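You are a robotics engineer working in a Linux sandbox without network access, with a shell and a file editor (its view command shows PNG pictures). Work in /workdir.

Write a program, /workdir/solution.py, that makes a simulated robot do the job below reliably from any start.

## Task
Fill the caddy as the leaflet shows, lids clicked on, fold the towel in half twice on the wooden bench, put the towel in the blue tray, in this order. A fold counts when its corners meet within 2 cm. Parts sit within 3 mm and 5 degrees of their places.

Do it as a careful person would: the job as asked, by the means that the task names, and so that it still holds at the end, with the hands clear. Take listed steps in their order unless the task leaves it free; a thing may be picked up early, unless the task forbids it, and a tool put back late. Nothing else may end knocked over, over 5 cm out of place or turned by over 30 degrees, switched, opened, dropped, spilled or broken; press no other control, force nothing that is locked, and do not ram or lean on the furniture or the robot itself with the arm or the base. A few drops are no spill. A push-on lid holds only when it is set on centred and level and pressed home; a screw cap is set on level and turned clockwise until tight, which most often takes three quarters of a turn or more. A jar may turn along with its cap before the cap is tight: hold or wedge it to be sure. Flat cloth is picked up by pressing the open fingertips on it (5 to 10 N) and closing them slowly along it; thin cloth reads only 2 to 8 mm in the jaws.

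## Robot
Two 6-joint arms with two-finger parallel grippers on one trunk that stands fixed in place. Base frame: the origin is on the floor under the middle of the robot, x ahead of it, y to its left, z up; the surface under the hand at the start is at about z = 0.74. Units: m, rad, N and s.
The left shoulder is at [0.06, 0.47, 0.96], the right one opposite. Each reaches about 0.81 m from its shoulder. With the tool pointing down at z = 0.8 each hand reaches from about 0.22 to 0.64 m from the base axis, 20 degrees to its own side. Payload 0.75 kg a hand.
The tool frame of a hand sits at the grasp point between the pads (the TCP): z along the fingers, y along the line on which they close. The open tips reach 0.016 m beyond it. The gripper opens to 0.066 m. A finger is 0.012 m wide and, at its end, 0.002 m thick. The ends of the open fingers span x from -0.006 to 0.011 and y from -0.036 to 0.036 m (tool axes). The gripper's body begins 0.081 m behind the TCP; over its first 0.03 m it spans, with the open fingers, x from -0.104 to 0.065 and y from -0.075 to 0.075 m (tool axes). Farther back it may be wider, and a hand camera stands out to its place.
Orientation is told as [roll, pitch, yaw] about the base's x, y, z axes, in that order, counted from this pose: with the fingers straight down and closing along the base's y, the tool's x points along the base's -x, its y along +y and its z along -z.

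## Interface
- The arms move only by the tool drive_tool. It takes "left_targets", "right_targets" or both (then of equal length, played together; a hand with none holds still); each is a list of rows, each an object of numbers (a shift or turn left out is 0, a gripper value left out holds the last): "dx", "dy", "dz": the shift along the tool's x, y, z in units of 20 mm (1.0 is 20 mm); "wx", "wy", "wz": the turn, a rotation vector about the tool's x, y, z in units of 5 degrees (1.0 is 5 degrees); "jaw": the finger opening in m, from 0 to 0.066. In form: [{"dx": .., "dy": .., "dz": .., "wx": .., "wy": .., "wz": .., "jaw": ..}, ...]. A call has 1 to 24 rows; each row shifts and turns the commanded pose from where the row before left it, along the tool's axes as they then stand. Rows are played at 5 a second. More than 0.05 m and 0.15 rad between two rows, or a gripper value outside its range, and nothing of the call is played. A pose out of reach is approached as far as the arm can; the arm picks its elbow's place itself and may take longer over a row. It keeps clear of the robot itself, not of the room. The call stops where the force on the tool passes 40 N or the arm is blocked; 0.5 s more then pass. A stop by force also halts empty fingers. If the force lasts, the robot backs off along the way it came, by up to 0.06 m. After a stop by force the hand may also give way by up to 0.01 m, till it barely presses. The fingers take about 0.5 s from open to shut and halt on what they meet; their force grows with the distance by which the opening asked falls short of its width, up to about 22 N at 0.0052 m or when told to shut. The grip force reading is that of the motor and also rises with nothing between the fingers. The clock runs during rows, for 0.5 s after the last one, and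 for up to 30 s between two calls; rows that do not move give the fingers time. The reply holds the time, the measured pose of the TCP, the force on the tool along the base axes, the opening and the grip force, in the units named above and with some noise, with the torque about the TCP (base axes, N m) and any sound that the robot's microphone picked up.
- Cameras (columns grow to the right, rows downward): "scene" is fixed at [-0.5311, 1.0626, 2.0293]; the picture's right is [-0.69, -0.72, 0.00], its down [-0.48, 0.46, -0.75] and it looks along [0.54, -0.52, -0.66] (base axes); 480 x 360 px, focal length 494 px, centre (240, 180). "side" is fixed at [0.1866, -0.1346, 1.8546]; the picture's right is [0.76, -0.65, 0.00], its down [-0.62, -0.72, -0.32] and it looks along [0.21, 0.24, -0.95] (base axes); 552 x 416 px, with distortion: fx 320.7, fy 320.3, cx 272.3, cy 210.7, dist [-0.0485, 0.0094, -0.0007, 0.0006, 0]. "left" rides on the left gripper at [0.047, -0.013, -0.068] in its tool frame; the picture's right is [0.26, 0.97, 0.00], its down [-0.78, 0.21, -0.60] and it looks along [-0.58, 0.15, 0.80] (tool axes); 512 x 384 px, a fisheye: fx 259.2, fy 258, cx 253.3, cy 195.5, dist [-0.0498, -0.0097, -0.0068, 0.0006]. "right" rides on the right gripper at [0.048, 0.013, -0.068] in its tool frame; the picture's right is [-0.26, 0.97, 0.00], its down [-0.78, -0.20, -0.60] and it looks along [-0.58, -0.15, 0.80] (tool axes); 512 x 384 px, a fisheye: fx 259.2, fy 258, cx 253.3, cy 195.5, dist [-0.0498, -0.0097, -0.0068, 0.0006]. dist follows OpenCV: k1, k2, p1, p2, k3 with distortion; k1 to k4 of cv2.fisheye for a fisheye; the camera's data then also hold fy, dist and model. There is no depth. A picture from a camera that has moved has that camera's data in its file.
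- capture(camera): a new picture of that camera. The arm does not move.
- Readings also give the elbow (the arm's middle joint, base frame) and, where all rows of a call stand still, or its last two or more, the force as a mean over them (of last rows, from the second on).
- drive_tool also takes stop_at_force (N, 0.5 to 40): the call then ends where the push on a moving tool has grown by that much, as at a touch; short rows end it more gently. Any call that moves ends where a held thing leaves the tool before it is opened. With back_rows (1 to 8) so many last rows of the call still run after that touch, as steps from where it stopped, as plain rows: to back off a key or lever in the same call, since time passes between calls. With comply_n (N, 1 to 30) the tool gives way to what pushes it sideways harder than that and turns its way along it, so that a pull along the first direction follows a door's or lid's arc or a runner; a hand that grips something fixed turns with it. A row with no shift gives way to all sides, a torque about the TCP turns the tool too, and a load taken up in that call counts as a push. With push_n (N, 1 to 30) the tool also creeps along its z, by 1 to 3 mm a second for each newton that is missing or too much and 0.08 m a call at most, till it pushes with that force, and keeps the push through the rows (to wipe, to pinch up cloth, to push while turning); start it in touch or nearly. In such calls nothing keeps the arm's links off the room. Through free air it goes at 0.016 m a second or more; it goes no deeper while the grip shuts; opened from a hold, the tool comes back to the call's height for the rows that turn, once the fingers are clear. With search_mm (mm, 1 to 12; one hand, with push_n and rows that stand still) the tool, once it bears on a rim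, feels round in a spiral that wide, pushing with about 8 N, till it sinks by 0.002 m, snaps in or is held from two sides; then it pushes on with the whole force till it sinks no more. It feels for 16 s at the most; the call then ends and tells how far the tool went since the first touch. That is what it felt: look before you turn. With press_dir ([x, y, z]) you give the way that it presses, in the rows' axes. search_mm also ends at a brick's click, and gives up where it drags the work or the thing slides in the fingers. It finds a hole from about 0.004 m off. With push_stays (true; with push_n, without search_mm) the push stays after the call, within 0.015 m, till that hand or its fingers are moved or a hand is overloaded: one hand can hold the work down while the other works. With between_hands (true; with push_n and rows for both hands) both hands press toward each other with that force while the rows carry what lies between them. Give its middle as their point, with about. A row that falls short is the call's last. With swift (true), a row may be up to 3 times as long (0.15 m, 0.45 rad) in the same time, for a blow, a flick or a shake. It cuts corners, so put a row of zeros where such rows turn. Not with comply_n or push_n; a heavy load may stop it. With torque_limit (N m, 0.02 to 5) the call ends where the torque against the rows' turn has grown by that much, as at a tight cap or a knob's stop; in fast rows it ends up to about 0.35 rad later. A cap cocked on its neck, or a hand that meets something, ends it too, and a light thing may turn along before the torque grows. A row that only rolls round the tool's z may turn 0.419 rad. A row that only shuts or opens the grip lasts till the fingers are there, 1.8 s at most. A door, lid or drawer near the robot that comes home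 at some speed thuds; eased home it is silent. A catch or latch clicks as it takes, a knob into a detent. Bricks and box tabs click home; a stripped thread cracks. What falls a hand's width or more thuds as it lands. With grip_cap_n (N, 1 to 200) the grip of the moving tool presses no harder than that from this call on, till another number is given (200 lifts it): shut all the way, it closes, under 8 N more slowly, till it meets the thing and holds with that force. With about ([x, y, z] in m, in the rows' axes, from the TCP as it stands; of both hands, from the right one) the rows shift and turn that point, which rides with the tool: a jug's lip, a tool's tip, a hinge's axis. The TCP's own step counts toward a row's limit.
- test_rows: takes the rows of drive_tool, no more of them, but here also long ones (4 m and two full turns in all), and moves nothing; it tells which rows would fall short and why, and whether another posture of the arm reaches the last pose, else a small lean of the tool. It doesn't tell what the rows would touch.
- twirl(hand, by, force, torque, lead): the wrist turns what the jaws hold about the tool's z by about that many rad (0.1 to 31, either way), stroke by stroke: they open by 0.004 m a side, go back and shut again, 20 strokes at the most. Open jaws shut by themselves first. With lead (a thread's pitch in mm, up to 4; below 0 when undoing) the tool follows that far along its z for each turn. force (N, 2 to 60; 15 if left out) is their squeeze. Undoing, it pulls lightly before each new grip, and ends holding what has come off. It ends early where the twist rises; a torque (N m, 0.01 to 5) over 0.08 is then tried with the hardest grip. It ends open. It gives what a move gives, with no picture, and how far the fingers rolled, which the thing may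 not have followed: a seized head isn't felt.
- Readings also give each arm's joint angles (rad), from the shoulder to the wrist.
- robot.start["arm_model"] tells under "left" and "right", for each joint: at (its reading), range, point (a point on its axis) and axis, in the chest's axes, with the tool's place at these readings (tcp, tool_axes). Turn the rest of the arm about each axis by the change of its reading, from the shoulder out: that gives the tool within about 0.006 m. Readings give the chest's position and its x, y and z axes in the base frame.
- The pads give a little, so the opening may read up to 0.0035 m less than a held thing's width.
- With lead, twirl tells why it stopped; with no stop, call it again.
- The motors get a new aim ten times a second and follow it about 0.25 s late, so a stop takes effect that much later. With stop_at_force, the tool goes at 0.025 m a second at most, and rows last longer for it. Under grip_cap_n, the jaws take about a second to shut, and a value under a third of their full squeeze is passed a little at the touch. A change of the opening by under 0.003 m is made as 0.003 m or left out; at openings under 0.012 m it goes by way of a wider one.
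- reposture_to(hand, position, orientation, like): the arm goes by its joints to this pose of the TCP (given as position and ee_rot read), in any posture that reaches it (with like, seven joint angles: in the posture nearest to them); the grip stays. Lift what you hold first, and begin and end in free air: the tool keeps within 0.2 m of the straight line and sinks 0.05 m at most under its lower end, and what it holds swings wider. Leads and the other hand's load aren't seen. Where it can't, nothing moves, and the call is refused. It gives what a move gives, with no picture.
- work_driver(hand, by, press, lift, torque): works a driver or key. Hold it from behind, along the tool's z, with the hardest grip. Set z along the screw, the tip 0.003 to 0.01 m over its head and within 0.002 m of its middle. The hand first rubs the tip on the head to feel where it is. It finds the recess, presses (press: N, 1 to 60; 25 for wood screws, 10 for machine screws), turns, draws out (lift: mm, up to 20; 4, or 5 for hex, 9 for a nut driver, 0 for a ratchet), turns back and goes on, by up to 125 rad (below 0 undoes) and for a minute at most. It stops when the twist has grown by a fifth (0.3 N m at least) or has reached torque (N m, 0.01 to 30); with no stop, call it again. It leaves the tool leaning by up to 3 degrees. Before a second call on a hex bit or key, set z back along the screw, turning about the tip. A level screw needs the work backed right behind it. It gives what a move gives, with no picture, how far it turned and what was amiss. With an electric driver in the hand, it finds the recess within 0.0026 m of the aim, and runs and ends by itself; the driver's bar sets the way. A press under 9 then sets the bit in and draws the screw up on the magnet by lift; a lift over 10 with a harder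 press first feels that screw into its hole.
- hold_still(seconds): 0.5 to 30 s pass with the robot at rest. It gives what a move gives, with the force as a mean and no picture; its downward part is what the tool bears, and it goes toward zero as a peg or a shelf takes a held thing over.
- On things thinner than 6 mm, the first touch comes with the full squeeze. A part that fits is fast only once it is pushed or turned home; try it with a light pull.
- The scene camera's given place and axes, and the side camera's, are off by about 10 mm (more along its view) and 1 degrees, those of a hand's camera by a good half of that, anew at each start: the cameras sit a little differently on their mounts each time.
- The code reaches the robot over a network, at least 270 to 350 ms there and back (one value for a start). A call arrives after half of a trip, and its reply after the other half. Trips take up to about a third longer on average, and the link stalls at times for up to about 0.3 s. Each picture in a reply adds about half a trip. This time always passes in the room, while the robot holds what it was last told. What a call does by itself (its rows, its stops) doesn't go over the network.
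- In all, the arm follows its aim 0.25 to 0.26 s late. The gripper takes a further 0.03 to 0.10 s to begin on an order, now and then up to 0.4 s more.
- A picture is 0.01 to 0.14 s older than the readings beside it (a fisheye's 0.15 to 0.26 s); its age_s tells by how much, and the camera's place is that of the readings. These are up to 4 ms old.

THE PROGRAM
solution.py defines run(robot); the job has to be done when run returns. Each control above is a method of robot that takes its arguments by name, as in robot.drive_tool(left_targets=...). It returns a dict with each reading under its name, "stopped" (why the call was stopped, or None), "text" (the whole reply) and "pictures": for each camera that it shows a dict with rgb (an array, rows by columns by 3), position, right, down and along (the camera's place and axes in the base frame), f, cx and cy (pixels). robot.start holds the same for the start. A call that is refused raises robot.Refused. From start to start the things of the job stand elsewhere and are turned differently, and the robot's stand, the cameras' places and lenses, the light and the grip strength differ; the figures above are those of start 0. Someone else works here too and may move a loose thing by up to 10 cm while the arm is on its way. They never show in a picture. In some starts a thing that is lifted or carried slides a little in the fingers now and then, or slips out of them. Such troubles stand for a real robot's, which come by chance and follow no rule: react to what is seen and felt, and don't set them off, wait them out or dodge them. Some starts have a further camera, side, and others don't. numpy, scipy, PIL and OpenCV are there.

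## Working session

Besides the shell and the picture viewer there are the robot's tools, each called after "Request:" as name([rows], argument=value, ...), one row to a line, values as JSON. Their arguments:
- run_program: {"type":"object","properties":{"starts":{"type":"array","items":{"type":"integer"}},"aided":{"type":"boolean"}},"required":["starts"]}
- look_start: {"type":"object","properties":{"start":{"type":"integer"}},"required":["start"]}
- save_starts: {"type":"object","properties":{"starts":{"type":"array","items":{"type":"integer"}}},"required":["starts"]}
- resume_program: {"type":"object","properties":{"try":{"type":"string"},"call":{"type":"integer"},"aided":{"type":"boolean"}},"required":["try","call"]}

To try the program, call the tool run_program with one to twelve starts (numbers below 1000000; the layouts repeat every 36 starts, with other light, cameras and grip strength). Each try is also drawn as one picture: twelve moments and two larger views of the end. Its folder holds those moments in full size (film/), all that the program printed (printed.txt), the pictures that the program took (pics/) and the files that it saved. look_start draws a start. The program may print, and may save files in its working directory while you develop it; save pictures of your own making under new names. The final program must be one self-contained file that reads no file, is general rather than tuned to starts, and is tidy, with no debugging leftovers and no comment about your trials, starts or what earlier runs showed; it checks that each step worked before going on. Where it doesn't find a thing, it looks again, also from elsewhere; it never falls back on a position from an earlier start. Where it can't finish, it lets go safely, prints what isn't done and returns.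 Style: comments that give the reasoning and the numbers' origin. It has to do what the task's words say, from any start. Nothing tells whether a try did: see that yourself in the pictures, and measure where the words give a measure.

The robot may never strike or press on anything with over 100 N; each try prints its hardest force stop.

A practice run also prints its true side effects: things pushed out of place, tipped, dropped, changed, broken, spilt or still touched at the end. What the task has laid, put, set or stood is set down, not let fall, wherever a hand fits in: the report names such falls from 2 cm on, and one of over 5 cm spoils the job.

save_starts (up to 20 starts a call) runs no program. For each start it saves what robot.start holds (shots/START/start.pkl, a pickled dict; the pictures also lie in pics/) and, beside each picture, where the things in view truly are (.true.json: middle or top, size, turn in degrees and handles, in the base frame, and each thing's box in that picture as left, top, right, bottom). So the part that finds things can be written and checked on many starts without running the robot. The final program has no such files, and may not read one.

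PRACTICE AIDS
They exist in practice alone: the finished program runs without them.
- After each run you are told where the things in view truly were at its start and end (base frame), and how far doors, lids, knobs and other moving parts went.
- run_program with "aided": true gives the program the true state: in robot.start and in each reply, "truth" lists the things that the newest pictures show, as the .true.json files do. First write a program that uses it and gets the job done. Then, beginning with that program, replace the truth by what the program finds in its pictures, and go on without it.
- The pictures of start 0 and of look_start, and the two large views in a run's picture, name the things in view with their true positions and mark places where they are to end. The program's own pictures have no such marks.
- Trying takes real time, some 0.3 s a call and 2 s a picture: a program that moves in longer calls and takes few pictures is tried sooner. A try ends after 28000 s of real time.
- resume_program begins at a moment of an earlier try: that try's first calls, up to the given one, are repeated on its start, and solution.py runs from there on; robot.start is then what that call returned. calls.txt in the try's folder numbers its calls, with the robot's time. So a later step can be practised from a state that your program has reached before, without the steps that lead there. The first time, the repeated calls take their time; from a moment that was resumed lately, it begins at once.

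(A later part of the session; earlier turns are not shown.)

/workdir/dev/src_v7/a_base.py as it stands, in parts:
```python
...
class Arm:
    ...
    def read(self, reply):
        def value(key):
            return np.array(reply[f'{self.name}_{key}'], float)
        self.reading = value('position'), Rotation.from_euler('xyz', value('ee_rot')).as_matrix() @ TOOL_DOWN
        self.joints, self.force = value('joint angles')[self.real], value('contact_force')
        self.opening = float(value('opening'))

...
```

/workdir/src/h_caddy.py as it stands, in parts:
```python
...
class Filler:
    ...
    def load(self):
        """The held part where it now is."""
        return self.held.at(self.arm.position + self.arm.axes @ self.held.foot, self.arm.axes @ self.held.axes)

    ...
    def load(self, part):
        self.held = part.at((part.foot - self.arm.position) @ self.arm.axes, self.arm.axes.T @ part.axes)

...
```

Request:
run_program(starts=[2025,2026,2029,2031,2033,2036,2044,2041,2047,2048,2039,2040], aided=true)

```text
start 2025: the program ran to its end; ended at 548 s after 291 calls; force stops 0; side effects: none; picture: runs/086_start2025/film.png
truly, at the start (base frame, m): topping caddy middle [0.35, 0.377, 0.755], turned -94.0 degrees; syrup bottle middle [0.649, 0.343, 0.799], turned -70.0 degrees; oil bottle middle [0.756, 0.324, 0.799], turned 28.0 degrees; sugar shaker middle [0.663, 0.493, 0.772], turned 134.0 degrees; cocoa shaker middle [0.56, 0.347, 0.772], turned -120.0 degrees; bottle lid middle [0.509, 0.447, 0.757], turned -65.0 degrees; bottle lid middle [0.38, 0.505, 0.757], turned 33.0 degrees; shaker lid middle [0.573, 0.502, 0.747], turned 99.0 degrees; shaker lid middle [0.669, 0.417, 0.747], turned 65.0 degrees; towel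 middle [0.412, 0.053, 0.741], its own corners [[0.262, -0.191, 0.741], [0.579, -0.173, 0.741], [0.556, 0.288, 0.741], [0.239, 0.27, 0.743]], 100% lying open; wooden bench top [0.56, 0.05, 0.74], turned -90.0 degrees; blue tray top [0.415, -0.315, 0.745], turned -90.0 degrees; blue tray middle [0.415, -0.315, 0.755], turned -90.0 degrees; topping set leaflet middle [0.74, 0.025, 0.873], turned -96.0 degrees
truly, at the end (base frame, m): topping caddy middle [0.35, 0.377, 0.755], turned -94.0 degrees; syrup bottle middle [0.384, 0.405, 0.807], turned -62.0 degrees; oil bottle middle [0.379, 0.345, 0.807], turned 75.0 degrees; sugar shaker middle [0.322, 0.411, 0.78], turned 156.0 degrees; cocoa shaker middle [0.318, 0.349, 0.78], turned -79.0 degrees; bottle lid middle [0.379, 0.345, 0.854], turned -67.0 degrees; bottle lid middle [0.384, 0.405, 0.854], turned 51.0 degrees; shaker lid middle [0.318, 0.349, 0.811], turned 91.0 degrees; shaker lid middle [0.322, 0.411, 0.811], turned 64.0 degrees; towel middle [0.373, -0.338, 0.755], its own corners [[0.442, -0.237, 0.752], [0.436, -0.231, 0.751], [0.435, -0.224, 0.748], [0.432, -0.226, 0.746]], 23% lying open; wooden bench top [0.56, 0.05, 0.74], turned -90.0 degrees; blue tray top [0.415, -0.315, 0.745], turned -90.0 degrees; blue tray middle [0.415, -0.315, 0.755], turned -90.0 degrees

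start 2026: the program ran to its end; ended at 532 s after 294 calls; force stops 0; side effects: none; picture: runs/086_start2026/film.png
truly, at the start (base frame, m): topping caddy middle [0.344, 0.381, 0.755], turned -89.0 degrees; syrup bottle middle [0.623, 0.553, 0.799], turned -117.0 degrees; oil bottle middle [0.527, 0.478, 0.799], turned -162.0 degrees; sugar shaker middle [0.756, 0.357, 0.772], turned -90.0 degrees; cocoa shaker middle [0.289, 0.494, 0.772], turned 179.0 degrees; bottle lid middle [0.462, 0.433, 0.757], turned 74.0 degrees; bottle lid middle [0.424, 0.561, 0.757], turned -68.0 degrees; shaker lid middle [0.623, 0.373, 0.747], turned -172.0 degrees; shaker lid middle [0.522, 0.362, 0.747], turned -49.0 degrees; towel middle [0.437, 0.049, 0.741], its own corners [[0.265, -0.18, 0.741], [0.582, -0.192, 0.741], [0.602, 0.269, 0.741], [0.286, 0.282, 0.743]], 100% lying open; wooden bench top [0.56, 0.05, 0.74], turned -90.0 degrees; blue tray top [0.415, -0.315, 0.745], turned -90.0 degrees; blue tray middle [0.415, -0.315, 0.755], turned -90.0 degrees
truly, at the end (base frame, m): topping caddy middle [0.344, 0.382, 0.755], turned -89.0 degrees; syrup bottle middle [0.374, 0.414, 0.807], turned -124.0 degrees; oil bottle middle [0.375, 0.352, 0.807], turned -132.0 degrees; sugar shaker middle [0.311, 0.413, 0.78], turned -20.0 degrees; cocoa shaker middle [0.313, 0.351, 0.78], turned -126.0 degrees; bottle lid middle [0.374, 0.414, 0.854], turned 170.0 degrees; bottle lid middle [0.375, 0.352, 0.854], turned -80.0 degrees; shaker lid middle [0.313, 0.351, 0.811], turned -162.0 degrees; shaker lid middle [0.311, 0.413, 0.811], turned -35.0 degrees; towel middle [0.392, -0.336, 0.754], its own corners [[0.48, -0.249, 0.746], [0.457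, -0.229, 0.753], [0.46, -0.226, 0.747], [0.461, -0.233, 0.746]], 23% lying open; wooden bench top [0.56, 0.05, 0.74], turned -90.0 degrees; blue tray top [0.415, -0.315, 0.745], turned -90.0 degrees; blue tray middle [0.415, -0.315, 0.755], turned -90.0 degrees

start 2029: the program ran to its end; ended at 547 s after 333 calls; force stops 0; side effects: none; picture: runs/086_start2029/film.png
truly, at the start (base frame, m): topping caddy middle [0.33, 0.331, 0.755], turned -93.0 degrees; syrup bottle middle [0.556, 0.423, 0.799], turned 130.0 degrees; oil bottle middle [0.536, 0.333, 0.799], turned -5.0 degrees; sugar shaker middle [0.644, 0.312, 0.772], turned 138.0 degrees; cocoa shaker middle [0.443, 0.445, 0.772], turned 108.0 degrees; bottle lid middle [0.592, 0.504, 0.757], turned 90.0 degrees; bottle lid middle [0.525, 0.276, 0.757], turned -73.0 degrees; shaker lid middle [0.416, 0.518, 0.747], turned 128.0 degrees; shaker lid middle [0.75, 0.415, 0.747], turned -46.0 degrees; towel middle [0.452, 0.004, 0.741], its own corners [[0.286, -0.229, 0.741], [0.604, -0.233, 0.741], [0.611, 0.229, 0.741], [0.294, 0.232, 0.743]], 100% lying open; wooden bench top [0.56, 0.0, 0.74], turned -90.0 degrees; blue tray top [0.415, -0.365, 0.745], turned -90.0 degrees
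truly, at the end (base frame, m): topping caddy middle [0.33, 0.331, 0.755], turned -93.0 degrees; syrup bottle middle [0.361, 0.36, 0.807], turned 133.0 degrees; oil bottle middle [0.359, 0.299, 0.807], turned 38.0 degrees; sugar shaker middle [0.299, 0.363, 0.78], turned 150.0 degrees; cocoa shaker middle [0.296, 0.302, 0.78], turned 139.0 degrees; bottle lid middle [0.359, 0.299, 0.854], turned 82.0 degrees; bottle lid middle [0.361, 0.36, 0.854], turned -54.0 degrees; shaker lid middle [0.299, 0.363, 0.811], turned 127.0 degrees; shaker lid middle [0.296, 0.302, 0.811], turned -15.0 degrees; towel middle [0.392, -0.383, 0.753], its own corners [[0.459, -0.273, 0.75], [0.46, -0.281, 0.75], [0.459, -0.279, 0.747], [0.459, -0.284, 0.746]], 22% lying open; wooden bench top [0.56, 0.0, 0.74], turned -90.0 degrees; blue tray top [0.415, -0.365, 0.745], turned -90.0 degrees; blue tray middle [0.415, -0.365, 0.755], turned -90.0 degrees

start 2031: the program ran to its end; ended at 627 s after 363 calls; force stops 0; side effects: none; picture: runs/086_start2031/film.png
truly, at the start (base frame, m): topping caddy middle [0.325, 0.448, 0.755], turned -98.0 degrees; syrup bottle middle [0.672, 0.39, 0.799], turned -124.0 degrees; oil bottle middle [0.606, 0.315, 0.799], turned 103.0 degrees; sugar shaker middle [0.412, 0.591, 0.772], turned -36.0 degrees; cocoa shaker middle [0.658, 0.51, 0.772], turned -104.0 degrees; bottle lid middle [0.438, 0.326, 0.757], turned 146.0 degrees; bottle lid middle [0.448, 0.445, 0.757], turned -27.0 degrees; shaker lid middle [0.521, 0.328, 0.747], turned 93.0 degrees; shaker lid middle [0.573, 0.466, 0.747], turned 134.0 degrees; towel middle [0.452, 0.054, 0.741], its own corners [[0.286, -0.179, 0.741], [0.604, -0.183, 0.741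], [0.611, 0.279, 0.741], [0.294, 0.282, 0.743]], 100% lying open; wooden bench top [0.56, 0.05, 0.74], turned -90.0 degrees; blue tray top [0.415, -0.315, 0.745], turned -90.0 degrees
truly, at the end (base frame, m): topping caddy middle [0.325, 0.449, 0.755], turned -98.0 degrees; syrup bottle middle [0.36, 0.476, 0.807], turned -125.0 degrees; oil bottle middle [0.351, 0.413, 0.807], turned 142.0 degrees; sugar shaker middle [0.299, 0.483, 0.78], turned -65.0 degrees; cocoa shaker middle [0.291, 0.423, 0.78], turned -84.0 degrees; bottle lid middle [0.351, 0.413, 0.854], turned 158.0 degrees; bottle lid middle [0.36, 0.476, 0.854], turned -61.0 degrees; shaker lid middle [0.299, 0.483, 0.811], turned 94.0 degrees; shaker lid middle [0.291, 0.423, 0.811], turned 129.0 degrees; towel middle [0.387, -0.339, 0.753], its own corners [[0.457, -0.239, 0.752], [0.458, -0.236, 0.75], [0.461, -0.234, 0.748], [0.463, -0.242, 0.746]], 22% lying open; wooden bench top [0.56, 0.05, 0.74], turned -90.0 degrees; blue tray top [0.415, -0.315, 0.745], turned -90.0 degrees; blue tray middle [0.415, -0.315, 0.755], turned -90.0 degrees

start 2033: the program ran to its end; ended at 634 s after 339 calls; force stops 0; side effects: none; picture: runs/086_start2033/film.png
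truly, at the start (base frame, m): topping caddy middle [0.373, 0.384, 0.755], turned -82.0 degrees; syrup bottle middle [0.605, 0.284, 0.799], turned -15.0 degrees; oil bottle middle [0.589, 0.557, 0.799], turned -166.0 degrees; sugar shaker middle [0.513, 0.429, 0.772], turned -67.0 degrees; cocoa shaker middle [0.497, 0.338, 0.772], turned -167.0 degrees; bottle lid middle [0.439, 0.496, 0.757], turned -174.0 degrees; bottle lid middle [0.701, 0.42, 0.757], turned 179.0 degrees; shaker lid middle [0.627, 0.463, 0.747], turned -107.0 degrees; shaker lid middle [0.684, 0.34, 0.747], turned 74.0 degrees; towel middle [0.518, -0.002, 0.741], its own corners [[0.361, -0.241, 0.741], [0.678, -0.233, 0.741], [0.669, 0.228, 0.741], [0.352, 0.221, 0.743]], 100% lying open; wooden bench top [0.61, 0.0, 0.74], turned -90.0 degrees; blue tray top [0.465, -0.365, 0.745], turned -90.0 degrees
truly, at the end (base frame, m): topping caddy middle [0.372, 0.383, 0.755], turned -81.0 degrees; syrup bottle middle [0.397, 0.418, 0.807], turned 12.0 degrees; oil bottle middle [0.407, 0.356, 0.807], turned -135.0 degrees; sugar shaker middle [0.336, 0.408, 0.78], turned -53.0 degrees; cocoa shaker middle [0.345, 0.347, 0.78], turned -67.0 degrees; bottle lid middle [0.397, 0.418, 0.854], turned -108.0 degrees; bottle lid middle [0.407, 0.356, 0.854], turned 143.0 degrees; shaker lid middle [0.336, 0.408, 0.811], turned -95.0 degrees; shaker lid middle [0.345, 0.347, 0.811], turned 94.0 degrees; towel middle [0.442, -0.39, 0.754], its own corners [[0.522, -0.295, 0.752], [0.519, -0.29, 0.751], [0.517, -0.289, 0.748], [0.517, -0.296, 0.746]], 22% lying open; wooden bench top [0.61, 0.0, 0.74], turned -90.0 degrees; blue tray top [0.465, -0.365, 0.745], turned -90.0 degrees; blue tray middle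 [0.465, -0.365, 0.755], turned -90.0 degrees

start 2036: the program ran to its end; ended at 575 s after 327 calls; force stops 0; side effects: none; picture: runs/086_start2036/film.png
truly, at the start (base frame, m): topping caddy middle [0.31, 0.367, 0.755], turned -93.0 degrees; syrup bottle middle [0.711, 0.476, 0.799], turned -128.0 degrees; oil bottle middle [0.535, 0.419, 0.799], turned -57.0 degrees; sugar shaker middle [0.457, 0.418, 0.772], turned 120.0 degrees; cocoa shaker middle [0.474, 0.574, 0.772], turned -156.0 degrees; bottle lid middle [0.326, 0.472, 0.757], turned -164.0 degrees; bottle lid middle [0.683, 0.373, 0.757], turned -113.0 degrees; shaker lid middle [0.566, 0.345, 0.747], turned -146.0 degrees; shaker lid middle [0.639, 0.53, 0.747], turned 55.0 degrees; towel middle [0.442, 0.048, 0.741], its own corners [[0.27, -0.18, 0.741], [0.587, -0.193, 0.741], [0.607, 0.268, 0.741], [0.291, 0.281, 0.743]], 100% lying open; wooden bench top [0.56, 0.05, 0.74], turned -90.0 degrees; blue tray top [0.415, -0.315, 0.745], turned -90.0 degrees; blue tray middle [0.415, -0.315, 0.755], turned -90.0 degrees
truly, at the end (base frame, m): topping caddy middle [0.31, 0.367, 0.755], turned -93.0 degrees; syrup bottle middle [0.342, 0.397, 0.807], turned -122.0 degrees; oil bottle middle [0.339, 0.335, 0.807], turned -25.0 degrees; sugar shaker middle [0.28, 0.4, 0.78], turned 124.0 degrees; cocoa shaker middle [0.277, 0.339, 0.78], turned -143.0 degrees; bottle lid middle [0.339, 0.335, 0.854], turned -138.0 degrees; bottle lid middle [0.342, 0.397, 0.854], turned -107.0 degrees; shaker lid middle [0.28, 0.4, 0.811], turned -135.0 degrees; shaker lid middle [0.277, 0.339, 0.811], turned 47.0 degrees; towel middle [0.381, -0.339, 0.754], its own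 corners [[0.453, -0.238, 0.752], [0.45, -0.234, 0.751], [0.45, -0.235, 0.748], [0.453, -0.242, 0.746]], 21% lying open; wooden bench top [0.56, 0.05, 0.74], turned -90.0 degrees; blue tray top [0.415, -0.315, 0.745], turned -90.0 degrees; blue tray middle [0.415, -0.315, 0.755], turned -90.0 degrees

start 2044: the program ran to its end; ended at 583 s after 316 calls; force stops 0; side effects: none; picture: runs/086_start2044/film.png
truly, at the start (base frame, m): topping caddy middle [0.358, 0.354, 0.755], turned -87.0 degrees; syrup bottle middle [0.466, 0.575, 0.799], turned 156.0 degrees; oil bottle middle [0.572, 0.387, 0.799], turned -75.0 degrees; sugar shaker middle [0.606, 0.456, 0.772], turned -174.0 degrees; cocoa shaker middle [0.64, 0.339, 0.772], turned -35.0 degrees; bottle lid middle [0.622, 0.272, 0.757], turned -58.0 degrees; bottle lid middle [0.477, 0.36, 0.757], turned -65.0 degrees; shaker lid middle [0.778, 0.401, 0.747], turned 96.0 degrees; shaker lid middle [0.518, 0.479, 0.747], turned 2.0 degrees; towel middle [0.463, 0.008, 0.741], its own corners [[0.315, -0.236, 0.741], [0.631, -0.217, 0.741], [0.605, 0.244, 0.741], [0.289, 0.225, 0.743]], 100% lying open; wooden bench top [0.61, 0.0, 0.74], turned -90.0 degrees; blue tray top [0.465, -0.365, 0.745], turned -90.0 degrees; blue tray middle [0.465, -0.365, 0.755], turned -90.0 degrees
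truly, at the end (base frame, m): topping caddy middle [0.358, 0.354, 0.755], turned -87.0 degrees; syrup bottle middle [0.386, 0.387, 0.807], turned 146.0 degrees; oil bottle middle [0.389, 0.325, 0.807], turned -31.0 degrees; sugar shaker middle [0.324, 0.383, 0.78], turned -169.0 degrees; cocoa shaker middle [0.328, 0.322, 0.78], turned 12.0 degrees; bottle lid middle [0.386, 0.387, 0.854], turned -35.0 degrees; bottle lid middle [0.389, 0.325, 0.854], turned -46.0 degrees; shaker lid middle [0.328, 0.322, 0.811], turned 55.0 degrees; shaker lid middle [0.324, 0.383, 0.811], turned 3.0 degrees; towel middle [0.45, -0.38, 0.754], its own corners [[0.533, -0.276, 0.746], [0.505, -0.271, 0.751], [0.517, -0.273, 0.748], [0.506, -0.274, 0.746]], 25% lying open; wooden bench top [0.61, 0.0, 0.74], turned -90.0 degrees; blue tray top [0.465, -0.365, 0.745], turned -90.0 degrees; blue tray middle [0.465, -0.365, 0.755], turned -90.0 degrees

start 2041: the program ran to its end; ended at 582 s after 310 calls; force stops 0; side effects: none; picture: runs/086_start2041/film.png
truly, at the start (base frame, m): topping caddy middle [0.358, 0.368, 0.755], turned -86.0 degrees; syrup bottle middle [0.743, 0.449, 0.799], turned -123.0 degrees; oil bottle middle [0.589, 0.397, 0.799], turned -176.0 degrees; sugar shaker middle [0.635, 0.475, 0.772], turned 48.0 degrees; cocoa shaker middle [0.34, 0.549, 0.772], turned 158.0 degrees; bottle lid middle [0.564, 0.576, 0.757], turned -1.0 degrees; bottle lid middle [0.473, 0.363, 0.757], turned -87.0 degrees; shaker lid middle [0.493, 0.545, 0.747], turned -47.0 degrees; shaker lid middle [0.667, 0.552, 0.747], turned 90.0 degrees; towel middle [0.474, 0.072, 0.741], its own corners [[0.303, -0.157, 0.741], [0.619, -0.169, 0.741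], [0.64, 0.291, 0.741], [0.325, 0.298, 0.754]], 100% lying open; wooden bench top [0.56, 0.05, 0.74], turned -90.0 degrees; blue tray top [0.415, -0.315, 0.745], turned -90.0 degrees; blue tray middle [0.415, -0.315, 0.755], turned -90.0 degrees
truly, at the end (base frame, m): topping caddy middle [0.357, 0.367, 0.755], turned -86.0 degrees; syrup bottle middle [0.385, 0.399, 0.807], turned -76.0 degrees; oil bottle middle [0.389, 0.337, 0.807], turned -134.0 degrees; sugar shaker middle [0.323, 0.394, 0.78], turned 54.0 degrees; cocoa shaker middle [0.327, 0.333, 0.78], turned 177.0 degrees; bottle lid middle [0.389, 0.337, 0.854], turned -9.0 degrees; bottle lid middle [0.385, 0.399, 0.854], turned -41.0 degrees; shaker lid middle [0.323, 0.394, 0.811], turned -52.0 degrees; shaker lid middle [0.327, 0.333, 0.811], turned 86.0 degrees; towel middle [0.383, -0.336, 0.753], its own corners [[0.454, -0.238, 0.752], [0.451, -0.232, 0.751], [0.453, -0.228, 0.747], [0.455, -0.234, 0.746]], 22% lying open; wooden bench top [0.56, 0.05, 0.74], turned -90.0 degrees; blue tray top [0.415, -0.315, 0.745], turned -90.0 degrees; blue tray middle [0.415, -0.315, 0.755], turned -90.0 degrees

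start 2047: the program ran to its end; ended at 588 s after 409 calls; force stops 0; side effects: none; picture: runs/086_start2047/film.png
truly, at the start (base frame, m): topping caddy middle [0.263, 0.376, 0.755], turned -95.0 degrees; syrup bottle middle [0.584, 0.521, 0.799], turned 75.0 degrees; oil bottle middle [0.377, 0.464, 0.799], turned 179.0 degrees; sugar shaker middle [0.473, 0.466, 0.772], turned 30.0 degrees; cocoa shaker middle [0.564, 0.316, 0.772], turned -162.0 degrees; bottle lid middle [0.586, 0.448, 0.757], turned -111.0 degrees; bottle lid middle [0.298, 0.492, 0.757], turned -167.0 degrees; shaker lid middle [0.439, 0.352, 0.747], turned 37.0 degrees; shaker lid middle [0.449, 0.566, 0.747], turned -106.0 degrees; towel middle [0.389, 0.047, 0.741], its own corners [[0.224, -0.187, 0.741], [0.542, -0.189, 0.741], [0.547, 0.272, 0.741], [0.23, 0.275, 0.743]], 100% lying open; wooden bench top [0.51, 0.05, 0.74], turned -90.0 degrees; blue tray top [0.365, -0.315, 0.745], turned -90.0 degrees; blue tray middle [0.365, -0.315, 0.755], turned -90.0 degrees; topping set leaflet middle [0.723, 0.117, 0.873], turned -90.0 degrees
truly, at the end (base frame, m): topping caddy middle [0.265, 0.378, 0.755], turned -96.0 degrees; syrup bottle middle [0.299, 0.406, 0.807], turned 63.0 degrees; oil bottle middle [0.293, 0.345, 0.807], turned -155.0 degrees; sugar shaker middle [0.237, 0.413, 0.78], turned 46.0 degrees; cocoa shaker middle [0.231, 0.351, 0.78], turned -149.0 degrees; bottle lid middle [0.299, 0.406, 0.854], turned -114.0 degrees; bottle lid middle [0.293, 0.345, 0.854], turned -128.0 degrees; shaker lid middle [0.237, 0.413, 0.811], turned 68.0 degrees; shaker lid middle [0.231, 0.351, 0.811], turned -125.0 degrees; towel middle [0.352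, -0.339, 0.754], its own corners [[0.433, -0.251, 0.748], [0.42, -0.235, 0.752], [0.422, -0.231, 0.748], [0.422, -0.235, 0.746]], 23% lying open; wooden bench top [0.51, 0.05, 0.74], turned -90.0 degrees; blue tray top [0.365, -0.315, 0.745], turned -90.0 degrees; blue tray middle [0.365, -0.315, 0.755], turned -90.0 degrees; topping set leaflet middle [0.723, 0.117, 0.873], turned -90.0 degrees

start 2048: the program ran to its end; ended at 587 s after 368 calls; force stops 0; side effects: tea towel is still touched; picture: runs/086_start2048/film.png
truly, at the start (base frame, m): topping caddy middle [0.311, 0.373, 0.755], turned -95.0 degrees; syrup bottle middle [0.446, 0.565, 0.799], turned -163.0 degrees; oil bottle middle [0.513, 0.332, 0.799], turned 123.0 degrees; sugar shaker middle [0.475, 0.464, 0.772], turned -64.0 degrees; cocoa shaker middle [0.673, 0.308, 0.772], turned -139.0 degrees; bottle lid middle [0.584, 0.611, 0.757], turned 112.0 degrees; bottle lid middle [0.359, 0.524, 0.757], turned -80.0 degrees; shaker lid middle [0.594, 0.398, 0.747], turned -36.0 degrees; shaker lid middle [0.42, 0.377, 0.747], turned 96.0 degrees; towel middle [0.452, 0.054, 0.741], its own corners [[0.286, -0.179, 0.741], [0.604, -0.183, 0.741], [0.611, 0.279, 0.741], [0.294, 0.282, 0.743]], 100% lying open; wooden bench top [0.56, 0.05, 0.74], turned -90.0 degrees; blue tray top [0.415, -0.315, 0.745], turned -90.0 degrees; blue tray middle [0.415, -0.315, 0.755], turned -90.0 degrees; topping set leaflet middle [0.784, 0.045, 0.873], turned -93.0 degrees
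truly, at the end (base frame, m): topping caddy middle [0.31, 0.372, 0.755], turned -95.0 degrees; syrup bottle middle [0.343, 0.4, 0.807], turned 178.0 degrees; oil bottle middle [0.337, 0.338, 0.807], turned 165.0 degrees; sugar shaker middle [0.282, 0.405, 0.78], turned -68.0 degrees; cocoa shaker middle [0.277, 0.344, 0.78], turned -109.0 degrees; bottle lid middle [0.343, 0.4, 0.854], turned 93.0 degrees; bottle lid middle [0.338, 0.338, 0.854], turned -102.0 degrees; shaker lid middle [0.282, 0.405, 0.811], turned -34.0 degrees; shaker lid middle [0.277, 0.344, 0.811], turned -135.0 degrees; towel middle [0.363, -0.329, 0.832], its own corners [[0.446, -0.308, 0.749], [0.445, -0.311, 0.748], [0.44, -0.315, 0.746], [0.396, -0.383, 0.746]], 11% lying open; wooden bench top [0.56, 0.05, 0.74], turned -90.0 degrees; blue tray top [0.415, -0.315, 0.745], turned -90.0 degrees; blue tray middle [0.415, -0.315, 0.755], turned -90.0 degrees

start 2039: the program ran to its end; ended at 576 s after 327 calls; force stops 0; side effects: none; picture: runs/086_start2039/film.png
truly, at the start (base frame, m): topping caddy middle [0.336, 0.391, 0.755], turned -115.0 degrees; syrup bottle middle [0.501, 0.315, 0.799], turned 178.0 degrees; oil bottle middle [0.544, 0.429, 0.799], turned 169.0 degrees; sugar shaker middle [0.475, 0.516, 0.772], turned -165.0 degrees; cocoa shaker middle [0.68, 0.481, 0.772], turned 81.0 degrees; bottle lid middle [0.615, 0.454, 0.757], turned 131.0 degrees; bottle lid middle [0.36, 0.568, 0.757], turned 73.0 degrees; shaker lid middle [0.422, 0.59, 0.747], turned -1.0 degrees; shaker lid middle [0.644, 0.375, 0.747], turned -52.0 degrees; towel middle [0.477, 0.063, 0.741], its own corners [[0.305, -0.166, 0.741], [0.622, -0.179, 0.741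], [0.642, 0.281, 0.741], [0.326, 0.295, 0.743]], 100% lying open; wooden bench top [0.56, 0.05, 0.74], turned -90.0 degrees; blue tray top [0.415, -0.315, 0.745], turned -90.0 degrees; blue tray middle [0.415, -0.315, 0.755], turned -90.0 degrees; topping set leaflet middle [0.76, 0.037, 0.873], turned -79.0 degrees
truly, at the end (base frame, m): topping caddy middle [0.336, 0.391, 0.755], turned -115.0 degrees; syrup bottle middle [0.376, 0.406, 0.807], turned 173.0 degrees; oil bottle middle [0.351, 0.351, 0.807], turned 179.0 degrees; sugar shaker middle [0.32, 0.433, 0.78], turned 164.0 degrees; cocoa shaker middle [0.295, 0.377, 0.78], turned 83.0 degrees; bottle lid middle [0.351, 0.351, 0.854], turned 109.0 degrees; bottle lid middle [0.376, 0.406, 0.854], turned 41.0 degrees; shaker lid middle [0.295, 0.377, 0.811], turned -44.0 degrees; shaker lid middle [0.32, 0.433, 0.811], turned -67.0 degrees; towel middle [0.39, -0.334, 0.753], its own corners [[0.457, -0.227, 0.753], [0.459, -0.23, 0.751], [0.459, -0.233, 0.748], [0.462, -0.235, 0.746]], 22% lying open; wooden bench top [0.56, 0.05, 0.74], turned -90.0 degrees; blue tray top [0.415, -0.315, 0.745], turned -90.0 degrees; blue tray middle [0.415, -0.315, 0.755], turned -90.0 degrees

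start 2040: the program ran to its end; ended at 590 s after 317 calls; force stops 0; side effects: none; picture: runs/086_start2040/film.png
truly, at the start (base frame, m): topping caddy middle [0.322, 0.382, 0.755], turned -76.0 degrees; syrup bottle middle [0.412, 0.571, 0.799], turned -17.0 degrees; oil bottle middle [0.551, 0.331, 0.799], turned -62.0 degrees; sugar shaker middle [0.69, 0.475, 0.772], turned -8.0 degrees; cocoa shaker middle [0.598, 0.421, 0.772], turned 142.0 degrees; bottle lid middle [0.702, 0.409, 0.757], turned 116.0 degrees; bottle lid middle [0.53, 0.427, 0.757], turned 87.0 degrees; shaker lid middle [0.622, 0.587, 0.747], turned 4.0 degrees; shaker lid middle [0.677, 0.307, 0.747], turned 139.0 degrees; towel middle [0.452, 0.054, 0.741], its own corners [[0.286, -0.179, 0.741], [0.604, -0.183, 0.741], [0.611, 0.279, 0.741], [0.294, 0.282, 0.743]], 100% lying open; wooden bench top [0.56, 0.05, 0.74], turned -90.0 degrees; blue tray top [0.415, -0.315, 0.745], turned -90.0 degrees; blue tray middle [0.415, -0.315, 0.755], turned -90.0 degrees
truly, at the end (base frame, m): topping caddy middle [0.321, 0.383, 0.755], turned -76.0 degrees; syrup bottle middle [0.342, 0.421, 0.807], turned -18.0 degrees; oil bottle middle [0.357, 0.361, 0.807], turned -3.0 degrees; sugar shaker middle [0.282, 0.405, 0.78], turned 5.0 degrees; cocoa shaker middle [0.298, 0.346, 0.78], turned -168.0 degrees; bottle lid middle [0.342, 0.421, 0.854], turned 137.0 degrees; bottle lid middle [0.357, 0.361, 0.854], turned 107.0 degrees; shaker lid middle [0.282, 0.405, 0.811], turned 6.0 degrees; shaker lid middle [0.298, 0.346, 0.811], turned 170.0 degrees; towel middle [0.384, -0.332, 0.754], its own corners [[0.452, -0.226, 0.752], [0.452, -0.225, 0.75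], [0.455, -0.224, 0.747], [0.456, -0.23, 0.746]], 24% lying open; wooden bench top [0.56, 0.05, 0.74], turned -90.0 degrees; blue tray top [0.415, -0.315, 0.745], turned -90.0 degrees; blue tray middle [0.415, -0.315, 0.755], turned -90.0 degrees
```

```bash
cd /workdir; python dev/gp.py 86 86; python dev/pk.py 086; for d in runs/086*; do echo $d $(grep -c . $d/calls.txt) $(grep -ch CAUGHT $d/out.txt) $(grep -h "ASTRAY\|Stopped\|STOPPED" $d/out.txt | cut -c1-70 | tr '\n' ';'); done
```

```text
086_2026 n1 shift -24   1   0 x  21 | hand [ -93. -203.] z 23 16 jaw 8.8 8.2 top 37 c0-c3 [-1  8] c0-c1 [2 5] br -0.5 end -0 Fz 12 
086_2047 n1 shift -23 -10  -3 x  13 | hand [ -97. -198.] z 23 19 jaw 3.6 3.2 top 34 c0-c3 [-1  7] c0-c1 [ 0 -3] br -2.6 end -4 Fz 12 
086_2025 n1 shift  -9  -5  -2 x   5 | hand [-113. -188.] z 23 20 jaw 3.4 3.1 top 42 c0-c3 [ 8 -2] c0-c1 [ 1 -2] br -5.2 end 2 Fz 11 
086_2041 n1 shift  -7  -3   0 x   2 | hand [-103. -200.] z 24 18 jaw 4.6 3.0 top 31 c0-c3 [3 3] c0-c1 [ 1 -2] br -2.1 end -0 Fz 10 
086_2044 n1 shift  -6  -1   1 x  12 | hand [-102. -195.] z 28 20 jaw 6.3 4.0 top 35 c0-c3 [13  4] c0-c1 [16  0] br -2.6 end -6 Fz 11 
086_2031 n1 shift  -4  -2   0 x  -1 | hand [-112. -194.] z 20 14 jaw 10.6 3.2 top 33 c0-c3 [1 7] c0-c1 [ 0 -1] br -6.2 end 3 Fz 10 
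086_2033 n1 shift  -4   4   1 x   5 | hand [ -90. -202.] z 25 20 jaw 4.2 3.4 top 37 c0-c3 [0 5] c0-c1 [-2  3] br 0.5 end -2 Fz 11 
086_2036 n1 shift  -3  -1  -1 x   1 | hand [ -98. -198.] z 20 13 jaw 8.1 3.2 top 35 c0-c3 [1 7] c0-c1 [ 2 -2] br -1.6 end 4 Fz 9 
086_2040 n1 shift   0  -2  -1 x  -2 | hand [ -95. -203.] z 28 24 jaw 3.8 3.0 top 30 c0-c3 [1 4] c0-c1 [ 2 -3] br -2.6 end -5 Fz 11 
086_2029 n1 shift   4   7  -1 x  -2 | hand [-100. -202.] z 24 18 jaw 4.3 3.2 top 39 c0-c3 [3 7] c0-c1 [ 1 11] br -1.0 end 8 Fz 10 
086_2039 n1 shift   7   7   1 x   0 | hand [ -87. -199.] z 24 19 jaw 4.9 3.6 top 47 c0-c3 [-5  1] c0-c1 [-2  3] br 1.6 end -2 Fz 9 
086_2048 n1 shift  10   7   4 x   1 | hand [ -90. -209.] z 22 15 jaw 4.0 3.3 top 34 c0-c3 [-1  8] c0-c1 [0 1] br 1.0 end 5 Fz 8 
2025 f1 10,4 4,4 st 482,90 -1,0 -1,0 1,0 1,0 len  |p4 61,-88 |p5 38,-45 |fold 2 8,-2 7,0 4,4 S=10 top 42 |in tray 10,-11 4,-5 3,2 S=16 top 67 j3.1
2026 f1 12,6 1,7 st 475,90 -2,-1 -2,-1 -2,-1 -2,-1 len  |p4 54,-52 |p5 26,-18 |fold 2 -1,8 -3,3 0,7 S=10 top 37 |in tray 19,-16 -4,4 -1,7 S=31 top 61 j8.2
2029 f1 14,6 1,6 st 479,42 -1,-2 -2,-2 -1,-2 -2,-2 len  |p4 64,-76 |p5 40,-35 |fold 2 3,7 2,-4 1,6 S=11 top 39 |in tray 0,11 1,3 0,5 S=12 top 49 j3.2
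2031 f1 12,7 0,7 st 486,86 -1,0 -1,0 -1,0 -1,0 len  |p4 49,-69 |p5 27,-36 |fold 2 1,7 1,8 1,8 S=9 top 33 |in tray -6,3 -5,6 -2,8 S=9 top 69 j3.2
2033 f1 14,7 0,6 st 510,37 -1,-1 -1,-1 -1,-1 -1,-1 len  |p4 54,-50 |p5 28,-16 |fold 2 0,5 2,2 0,6 S=8 top 37 |in tray 5,1 2,6 0,7 S=9 top 60 j3.4
2036 f1 12,7 -2,7 st 478,94 -2,-1 -2,0 -2,0 -2,0 len  |p4 64,-81 |p5 38,-39 |fold 2 1,7 -1,9 -2,8 S=10 top 35 |in tray 0,4 -3,8 -3,7 S=10 top 64 j3.2
2039 f1 16,8 -2,0 st 473,84 -2,-1 -2,-1 -1,-1 -1,-1 len  |p4 54,-60 |p5 28,-24 |fold 2 -5,1 -3,-2 -4,1 S=8 top 47 |in tray -5,8 -3,5 -3,2 S=12 top 51 j3.6
2040 f1 11,6 1,7 st 477,86 0,0 0,0 0,0 0,0 len  |p4 46,-28 |p5 17,-5 |fold 2 1,4 -1,7 1,7 S=9 top 30 |in tray -4,4 -4,5 -1,6 S=8 top 64 j3.0
2041 f1 13,5 0,6 st 470,90 0,0 -1,0 -1,0 -1,0 len  |p4 56,-64 |p5 30,-32 |fold 2 3,3 2,5 1,6 S=7 top 31 |in tray -1,-4 -4,2 -2,6 S=11 top 63 j3.0
2044 f1 20,5 9,5 st 497,41 -2,-1 -2,-1 -2,-1 -2,-1 len  |p4 44,-45 |p5 20,-14 |fold 2 13,4 -3,4 10,0 S=16 top 35 |in tray 27,-2 -1,3 11,1 S=29 top 50 j4.0
2047 f1 12,7 1,7 st 458,88 0,0 0,0 0,0 0,0 len  |p4 48,-54 |p5 20,-22 |fold 2 -1,7 -1,10 1,7 S=11 top 34 |in tray 11,-16 -2,0 0,4 S=23 top 52 j3.2
2048 f1 13,6 -2,6 st 472,90 0,0 0,0 0,0 0,0 len  |p4 60,-62 |p5 32,-22 |fold 2 -1,8 -1,7 -1,6 S=9 top 34 |in tray 8,18 7,14 3,10 S=20 top 192 j3.3
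runs/086_start2025 291 0
runs/086_start2026 294 0
runs/086_start2029 333 0
runs/086_start2031 363 0 ASTRAY the shaker lid has moved;
runs/086_start2033 339 1 ASTRAY the bottle lid has moved;
runs/086_start2036 327 0
runs/086_start2039 327 1
runs/086_start2040 317 1
runs/086_start2041 310 2
runs/086_start2044 316 0
runs/086_start2047 409 1
runs/086_start2048 368 0 ASTRAY the bottle lid has moved;Stopped, as the towel doesn't lie wholly in the tray. Not done: puttin;
```

```bash
cd /workdir; cat dev/replay.py; for n in 2026 2044 2047 2048; do echo $n; grep -A12 "fold 2 corners" runs/086_start$n/out.txt | grep "corners" | cut -c1-140; done; python - <<'E'
exec(open('/workdir/dev/x.py').read())
rows=[]
for n in [2026,2044,2047,2048]:
    L=pickle.load(open(f'runs/086_start{n}/log.pkl','rb'))
    P=L['pics'][-4:]
    print([p['tag'] for p in P])
    rows.append(np.hstack([p['rgb'] for p in P[1:]]))
    del L
cv2.imwrite('view/s.png',np.vstack(rows)[...,::-1])
E
```

```text
# rebuilds the arms' state at the end of fold 2 of a logged run, by replaying its rows
import sys,os,pickle
exec(open('/workdir/dev/x.py').read())
class Done(Exception): pass
class Fake:
    Refused=Exception
    def __init__(s,L,n): s.L=L; s.start=L['start']; s.i=0; s.n=n; s.pics={p['call']:p for p in L['pics']}
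    def __getattr__(s,name):
        def f(**kw):
            if s.i>=s.n: raise Done()
            c=s.L['log'][s.i]; s.i+=1; assert c['name']==name,(s.i,c['name'],name)
            r=dict(c['reply'])
            if name=='capture': r['pictures']={kw['camera']:s.pics[s.i]}
            return r
        return f
def freeze(rig):
    out=[]
    for a in rig.arms:
        d={k:v for k,v in vars(a).items() if k not in('robot','mount')}; d['mount']=({k:v for k,v in a.mount.lens.items() if k in('f','fy','cx','cy','dist')},a.mount.position,a.mount.axes); out.append(d)
    return out
if __name__=='__main__':
    src=open(sys.argv[1]).read().split('\n',1)[1]
    for name in sys.argv[2:]:
        d='/workdir/runs/'+name; L=pickle.load(open(d+'/log.pkl','rb')); S=pickle.load(open(d+'/state.pkl','rb'))
        os.makedirs('/tmp/r/'+name,exist_ok=True); os.chdir('/tmp/r/'+name); out=sys.stdout
        exec(src); keep={}
        def put_in_tray(rig,p,t): keep['arms']=freeze(rig); raise Trouble('x')
        Spy.save=lambda s:None
        globals()['run'](Fake(L,10**6)); sys.stdout=out
        S['arms']=keep['arms']; pickle.dump(S,open(d+'/state.pkl','wb')); print(d,S['call'])
2026
[279] fold 2 corners [[472, 94, 747], [470, 89, 745], [473, 93, 742], [473, 86, 741]] top 0.777 open 0.27 d01 5 d23 7 d03 10 d12 5 
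[285] touch corners [[472, 94, 747], [470, 89, 745], [473, 93, 742], [473, 86, 741]] top 0.777 open 0.27 d01 5 d23 7 d03 10 d12 5 
[286] shut corners [[480, 80, 746], [470, 89, 746], [473, 93, 742], [473, 86, 741]] top 0.779 open 0.25 d01 13 d23 7 d03 10 d12 6 
[287] held corners [[480, 80, 746], [470, 89, 746], [473, 93, 742], [473, 86, 741]] top 0.789 open 0.25 d01 13 d23 7 d03 10 d12 6 
[289] across corners [[480, -249, 746], [457, -229, 753], [460, -226, 747], [461, -233, 746]] top 0.818 open 0.25 d01 31 d23 7 d03 24 d12 7 
[294] in tray corners [[480, -249, 746], [457, -229, 753], [460, -226, 747], [461, -233, 746]] top 0.801 open 0.23 d01 31 d23 7 d03 24 d12 7
2044
[301] fold 2 corners [[503, 44, 743], [487, 44, 745], [500, 40, 742], [490, 40, 741]] top 0.775 open 0.27 d01 16 d23 10 d03 13 d12 13 
[307] touch corners [[503, 44, 743], [487, 44, 745], [500, 40, 742], [490, 40, 741]] top 0.775 open 0.27 d01 16 d23 10 d03 13 d12 13 
[308] shut corners [[503, 46, 742], [487, 45, 745], [500, 42, 742], [490, 41, 741]] top 0.775 open 0.27 d01 16 d23 10 d03 13 d12 13 
[309] held corners [[504, 47, 743], [488, 46, 745], [501, 43, 742], [491, 42, 741]] top 0.774 open 0.26 d01 16 d23 10 d03 14 d12 13 
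[311] across corners [[533, -271, 746], [505, -267, 751], [517, -269, 748], [506, -270, 746]] top 0.802 open 0.26 d01 28 d23 11 d03 27 d12 1
[316] in tray corners [[533, -276, 746], [505, -271, 751], [517, -273, 748], [506, -274, 746]] top 0.79 open 0.25 d01 28 d23 11 d03 27 d12 1
2047
[394] fold 2 corners [[456, 91, 746], [456, 94, 745], [458, 91, 742], [457, 84, 741]] top 0.774 open 0.26 d01 3 d23 7 d03 8 d12 4 
[400] touch corners [[456, 91, 746], [456, 94, 745], [458, 91, 742], [457, 84, 741]] top 0.774 open 0.26 d01 3 d23 7 d03 8 d12 4 
[401] shut corners [[456, 86, 746], [455, 91, 745], [457, 90, 742], [456, 83, 741]] top 0.784 open 0.25 d01 5 d23 7 d03 5 d12 3 
[402] held corners [[456, 86, 746], [455, 91, 745], [458, 90, 743], [456, 83, 741]] top 0.793 open 0.25 d01 5 d23 7 d03 5 d12 3 
[404] across corners [[432, -249, 748], [419, -233, 752], [422, -229, 748], [422, -233, 746]] top 0.823 open 0.25 d01 20 d23 4 d03 18 d12 6 
[409] in tray corners [[433, -251, 748], [420, -235, 752], [422, -231, 748], [422, -235, 746]] top 0.792 open 0.23 d01 21 d23 4 d03 19 d12 5
2048
[352] fold 2 corners [[471, 95, 746], [471, 94, 744], [471, 93, 742], [472, 87, 741]] top 0.774 open 0.26 d01 2 d23 6 d03 9 d12 2 
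[358] touch corners [[471, 95, 746], [471, 94, 744], [471, 93, 742], [472, 87, 741]] top 0.774 open 0.26 d01 2 d23 6 d03 9 d12 2 
[359] shut corners [[471, 95, 746], [471, 94, 744], [470, 94, 742], [472, 87, 741]] top 0.769 open 0.26 d01 2 d23 7 d03 9 d12 2 
[360] held corners [[471, 95, 746], [471, 95, 744], [470, 94, 742], [472, 87, 741]] top 0.778 open 0.25 d01 2 d23 7 d03 9 d12 2 
[362] across corners [[466, -236, 751], [466, -237, 749], [466, -240, 748], [468, -247, 746]] top 0.809 open 0.24 d01 2 d23 7 d03 12 d12 3 
[367] in tray corners [[451, -305, 750], [450, -309, 749], [446, -313, 747], [443, -323, 746]] top 0.932 open 0.11 d01 4 d23 10 d03 20 d12 6
['tray', 'folded towel', 'hover', 'tray']
['tray', 'folded towel', 'hover', 'tray']
['tray', 'folded towel', 'hover', 'tray']
['tray', 'folded towel', 'hover', 'tray']
```

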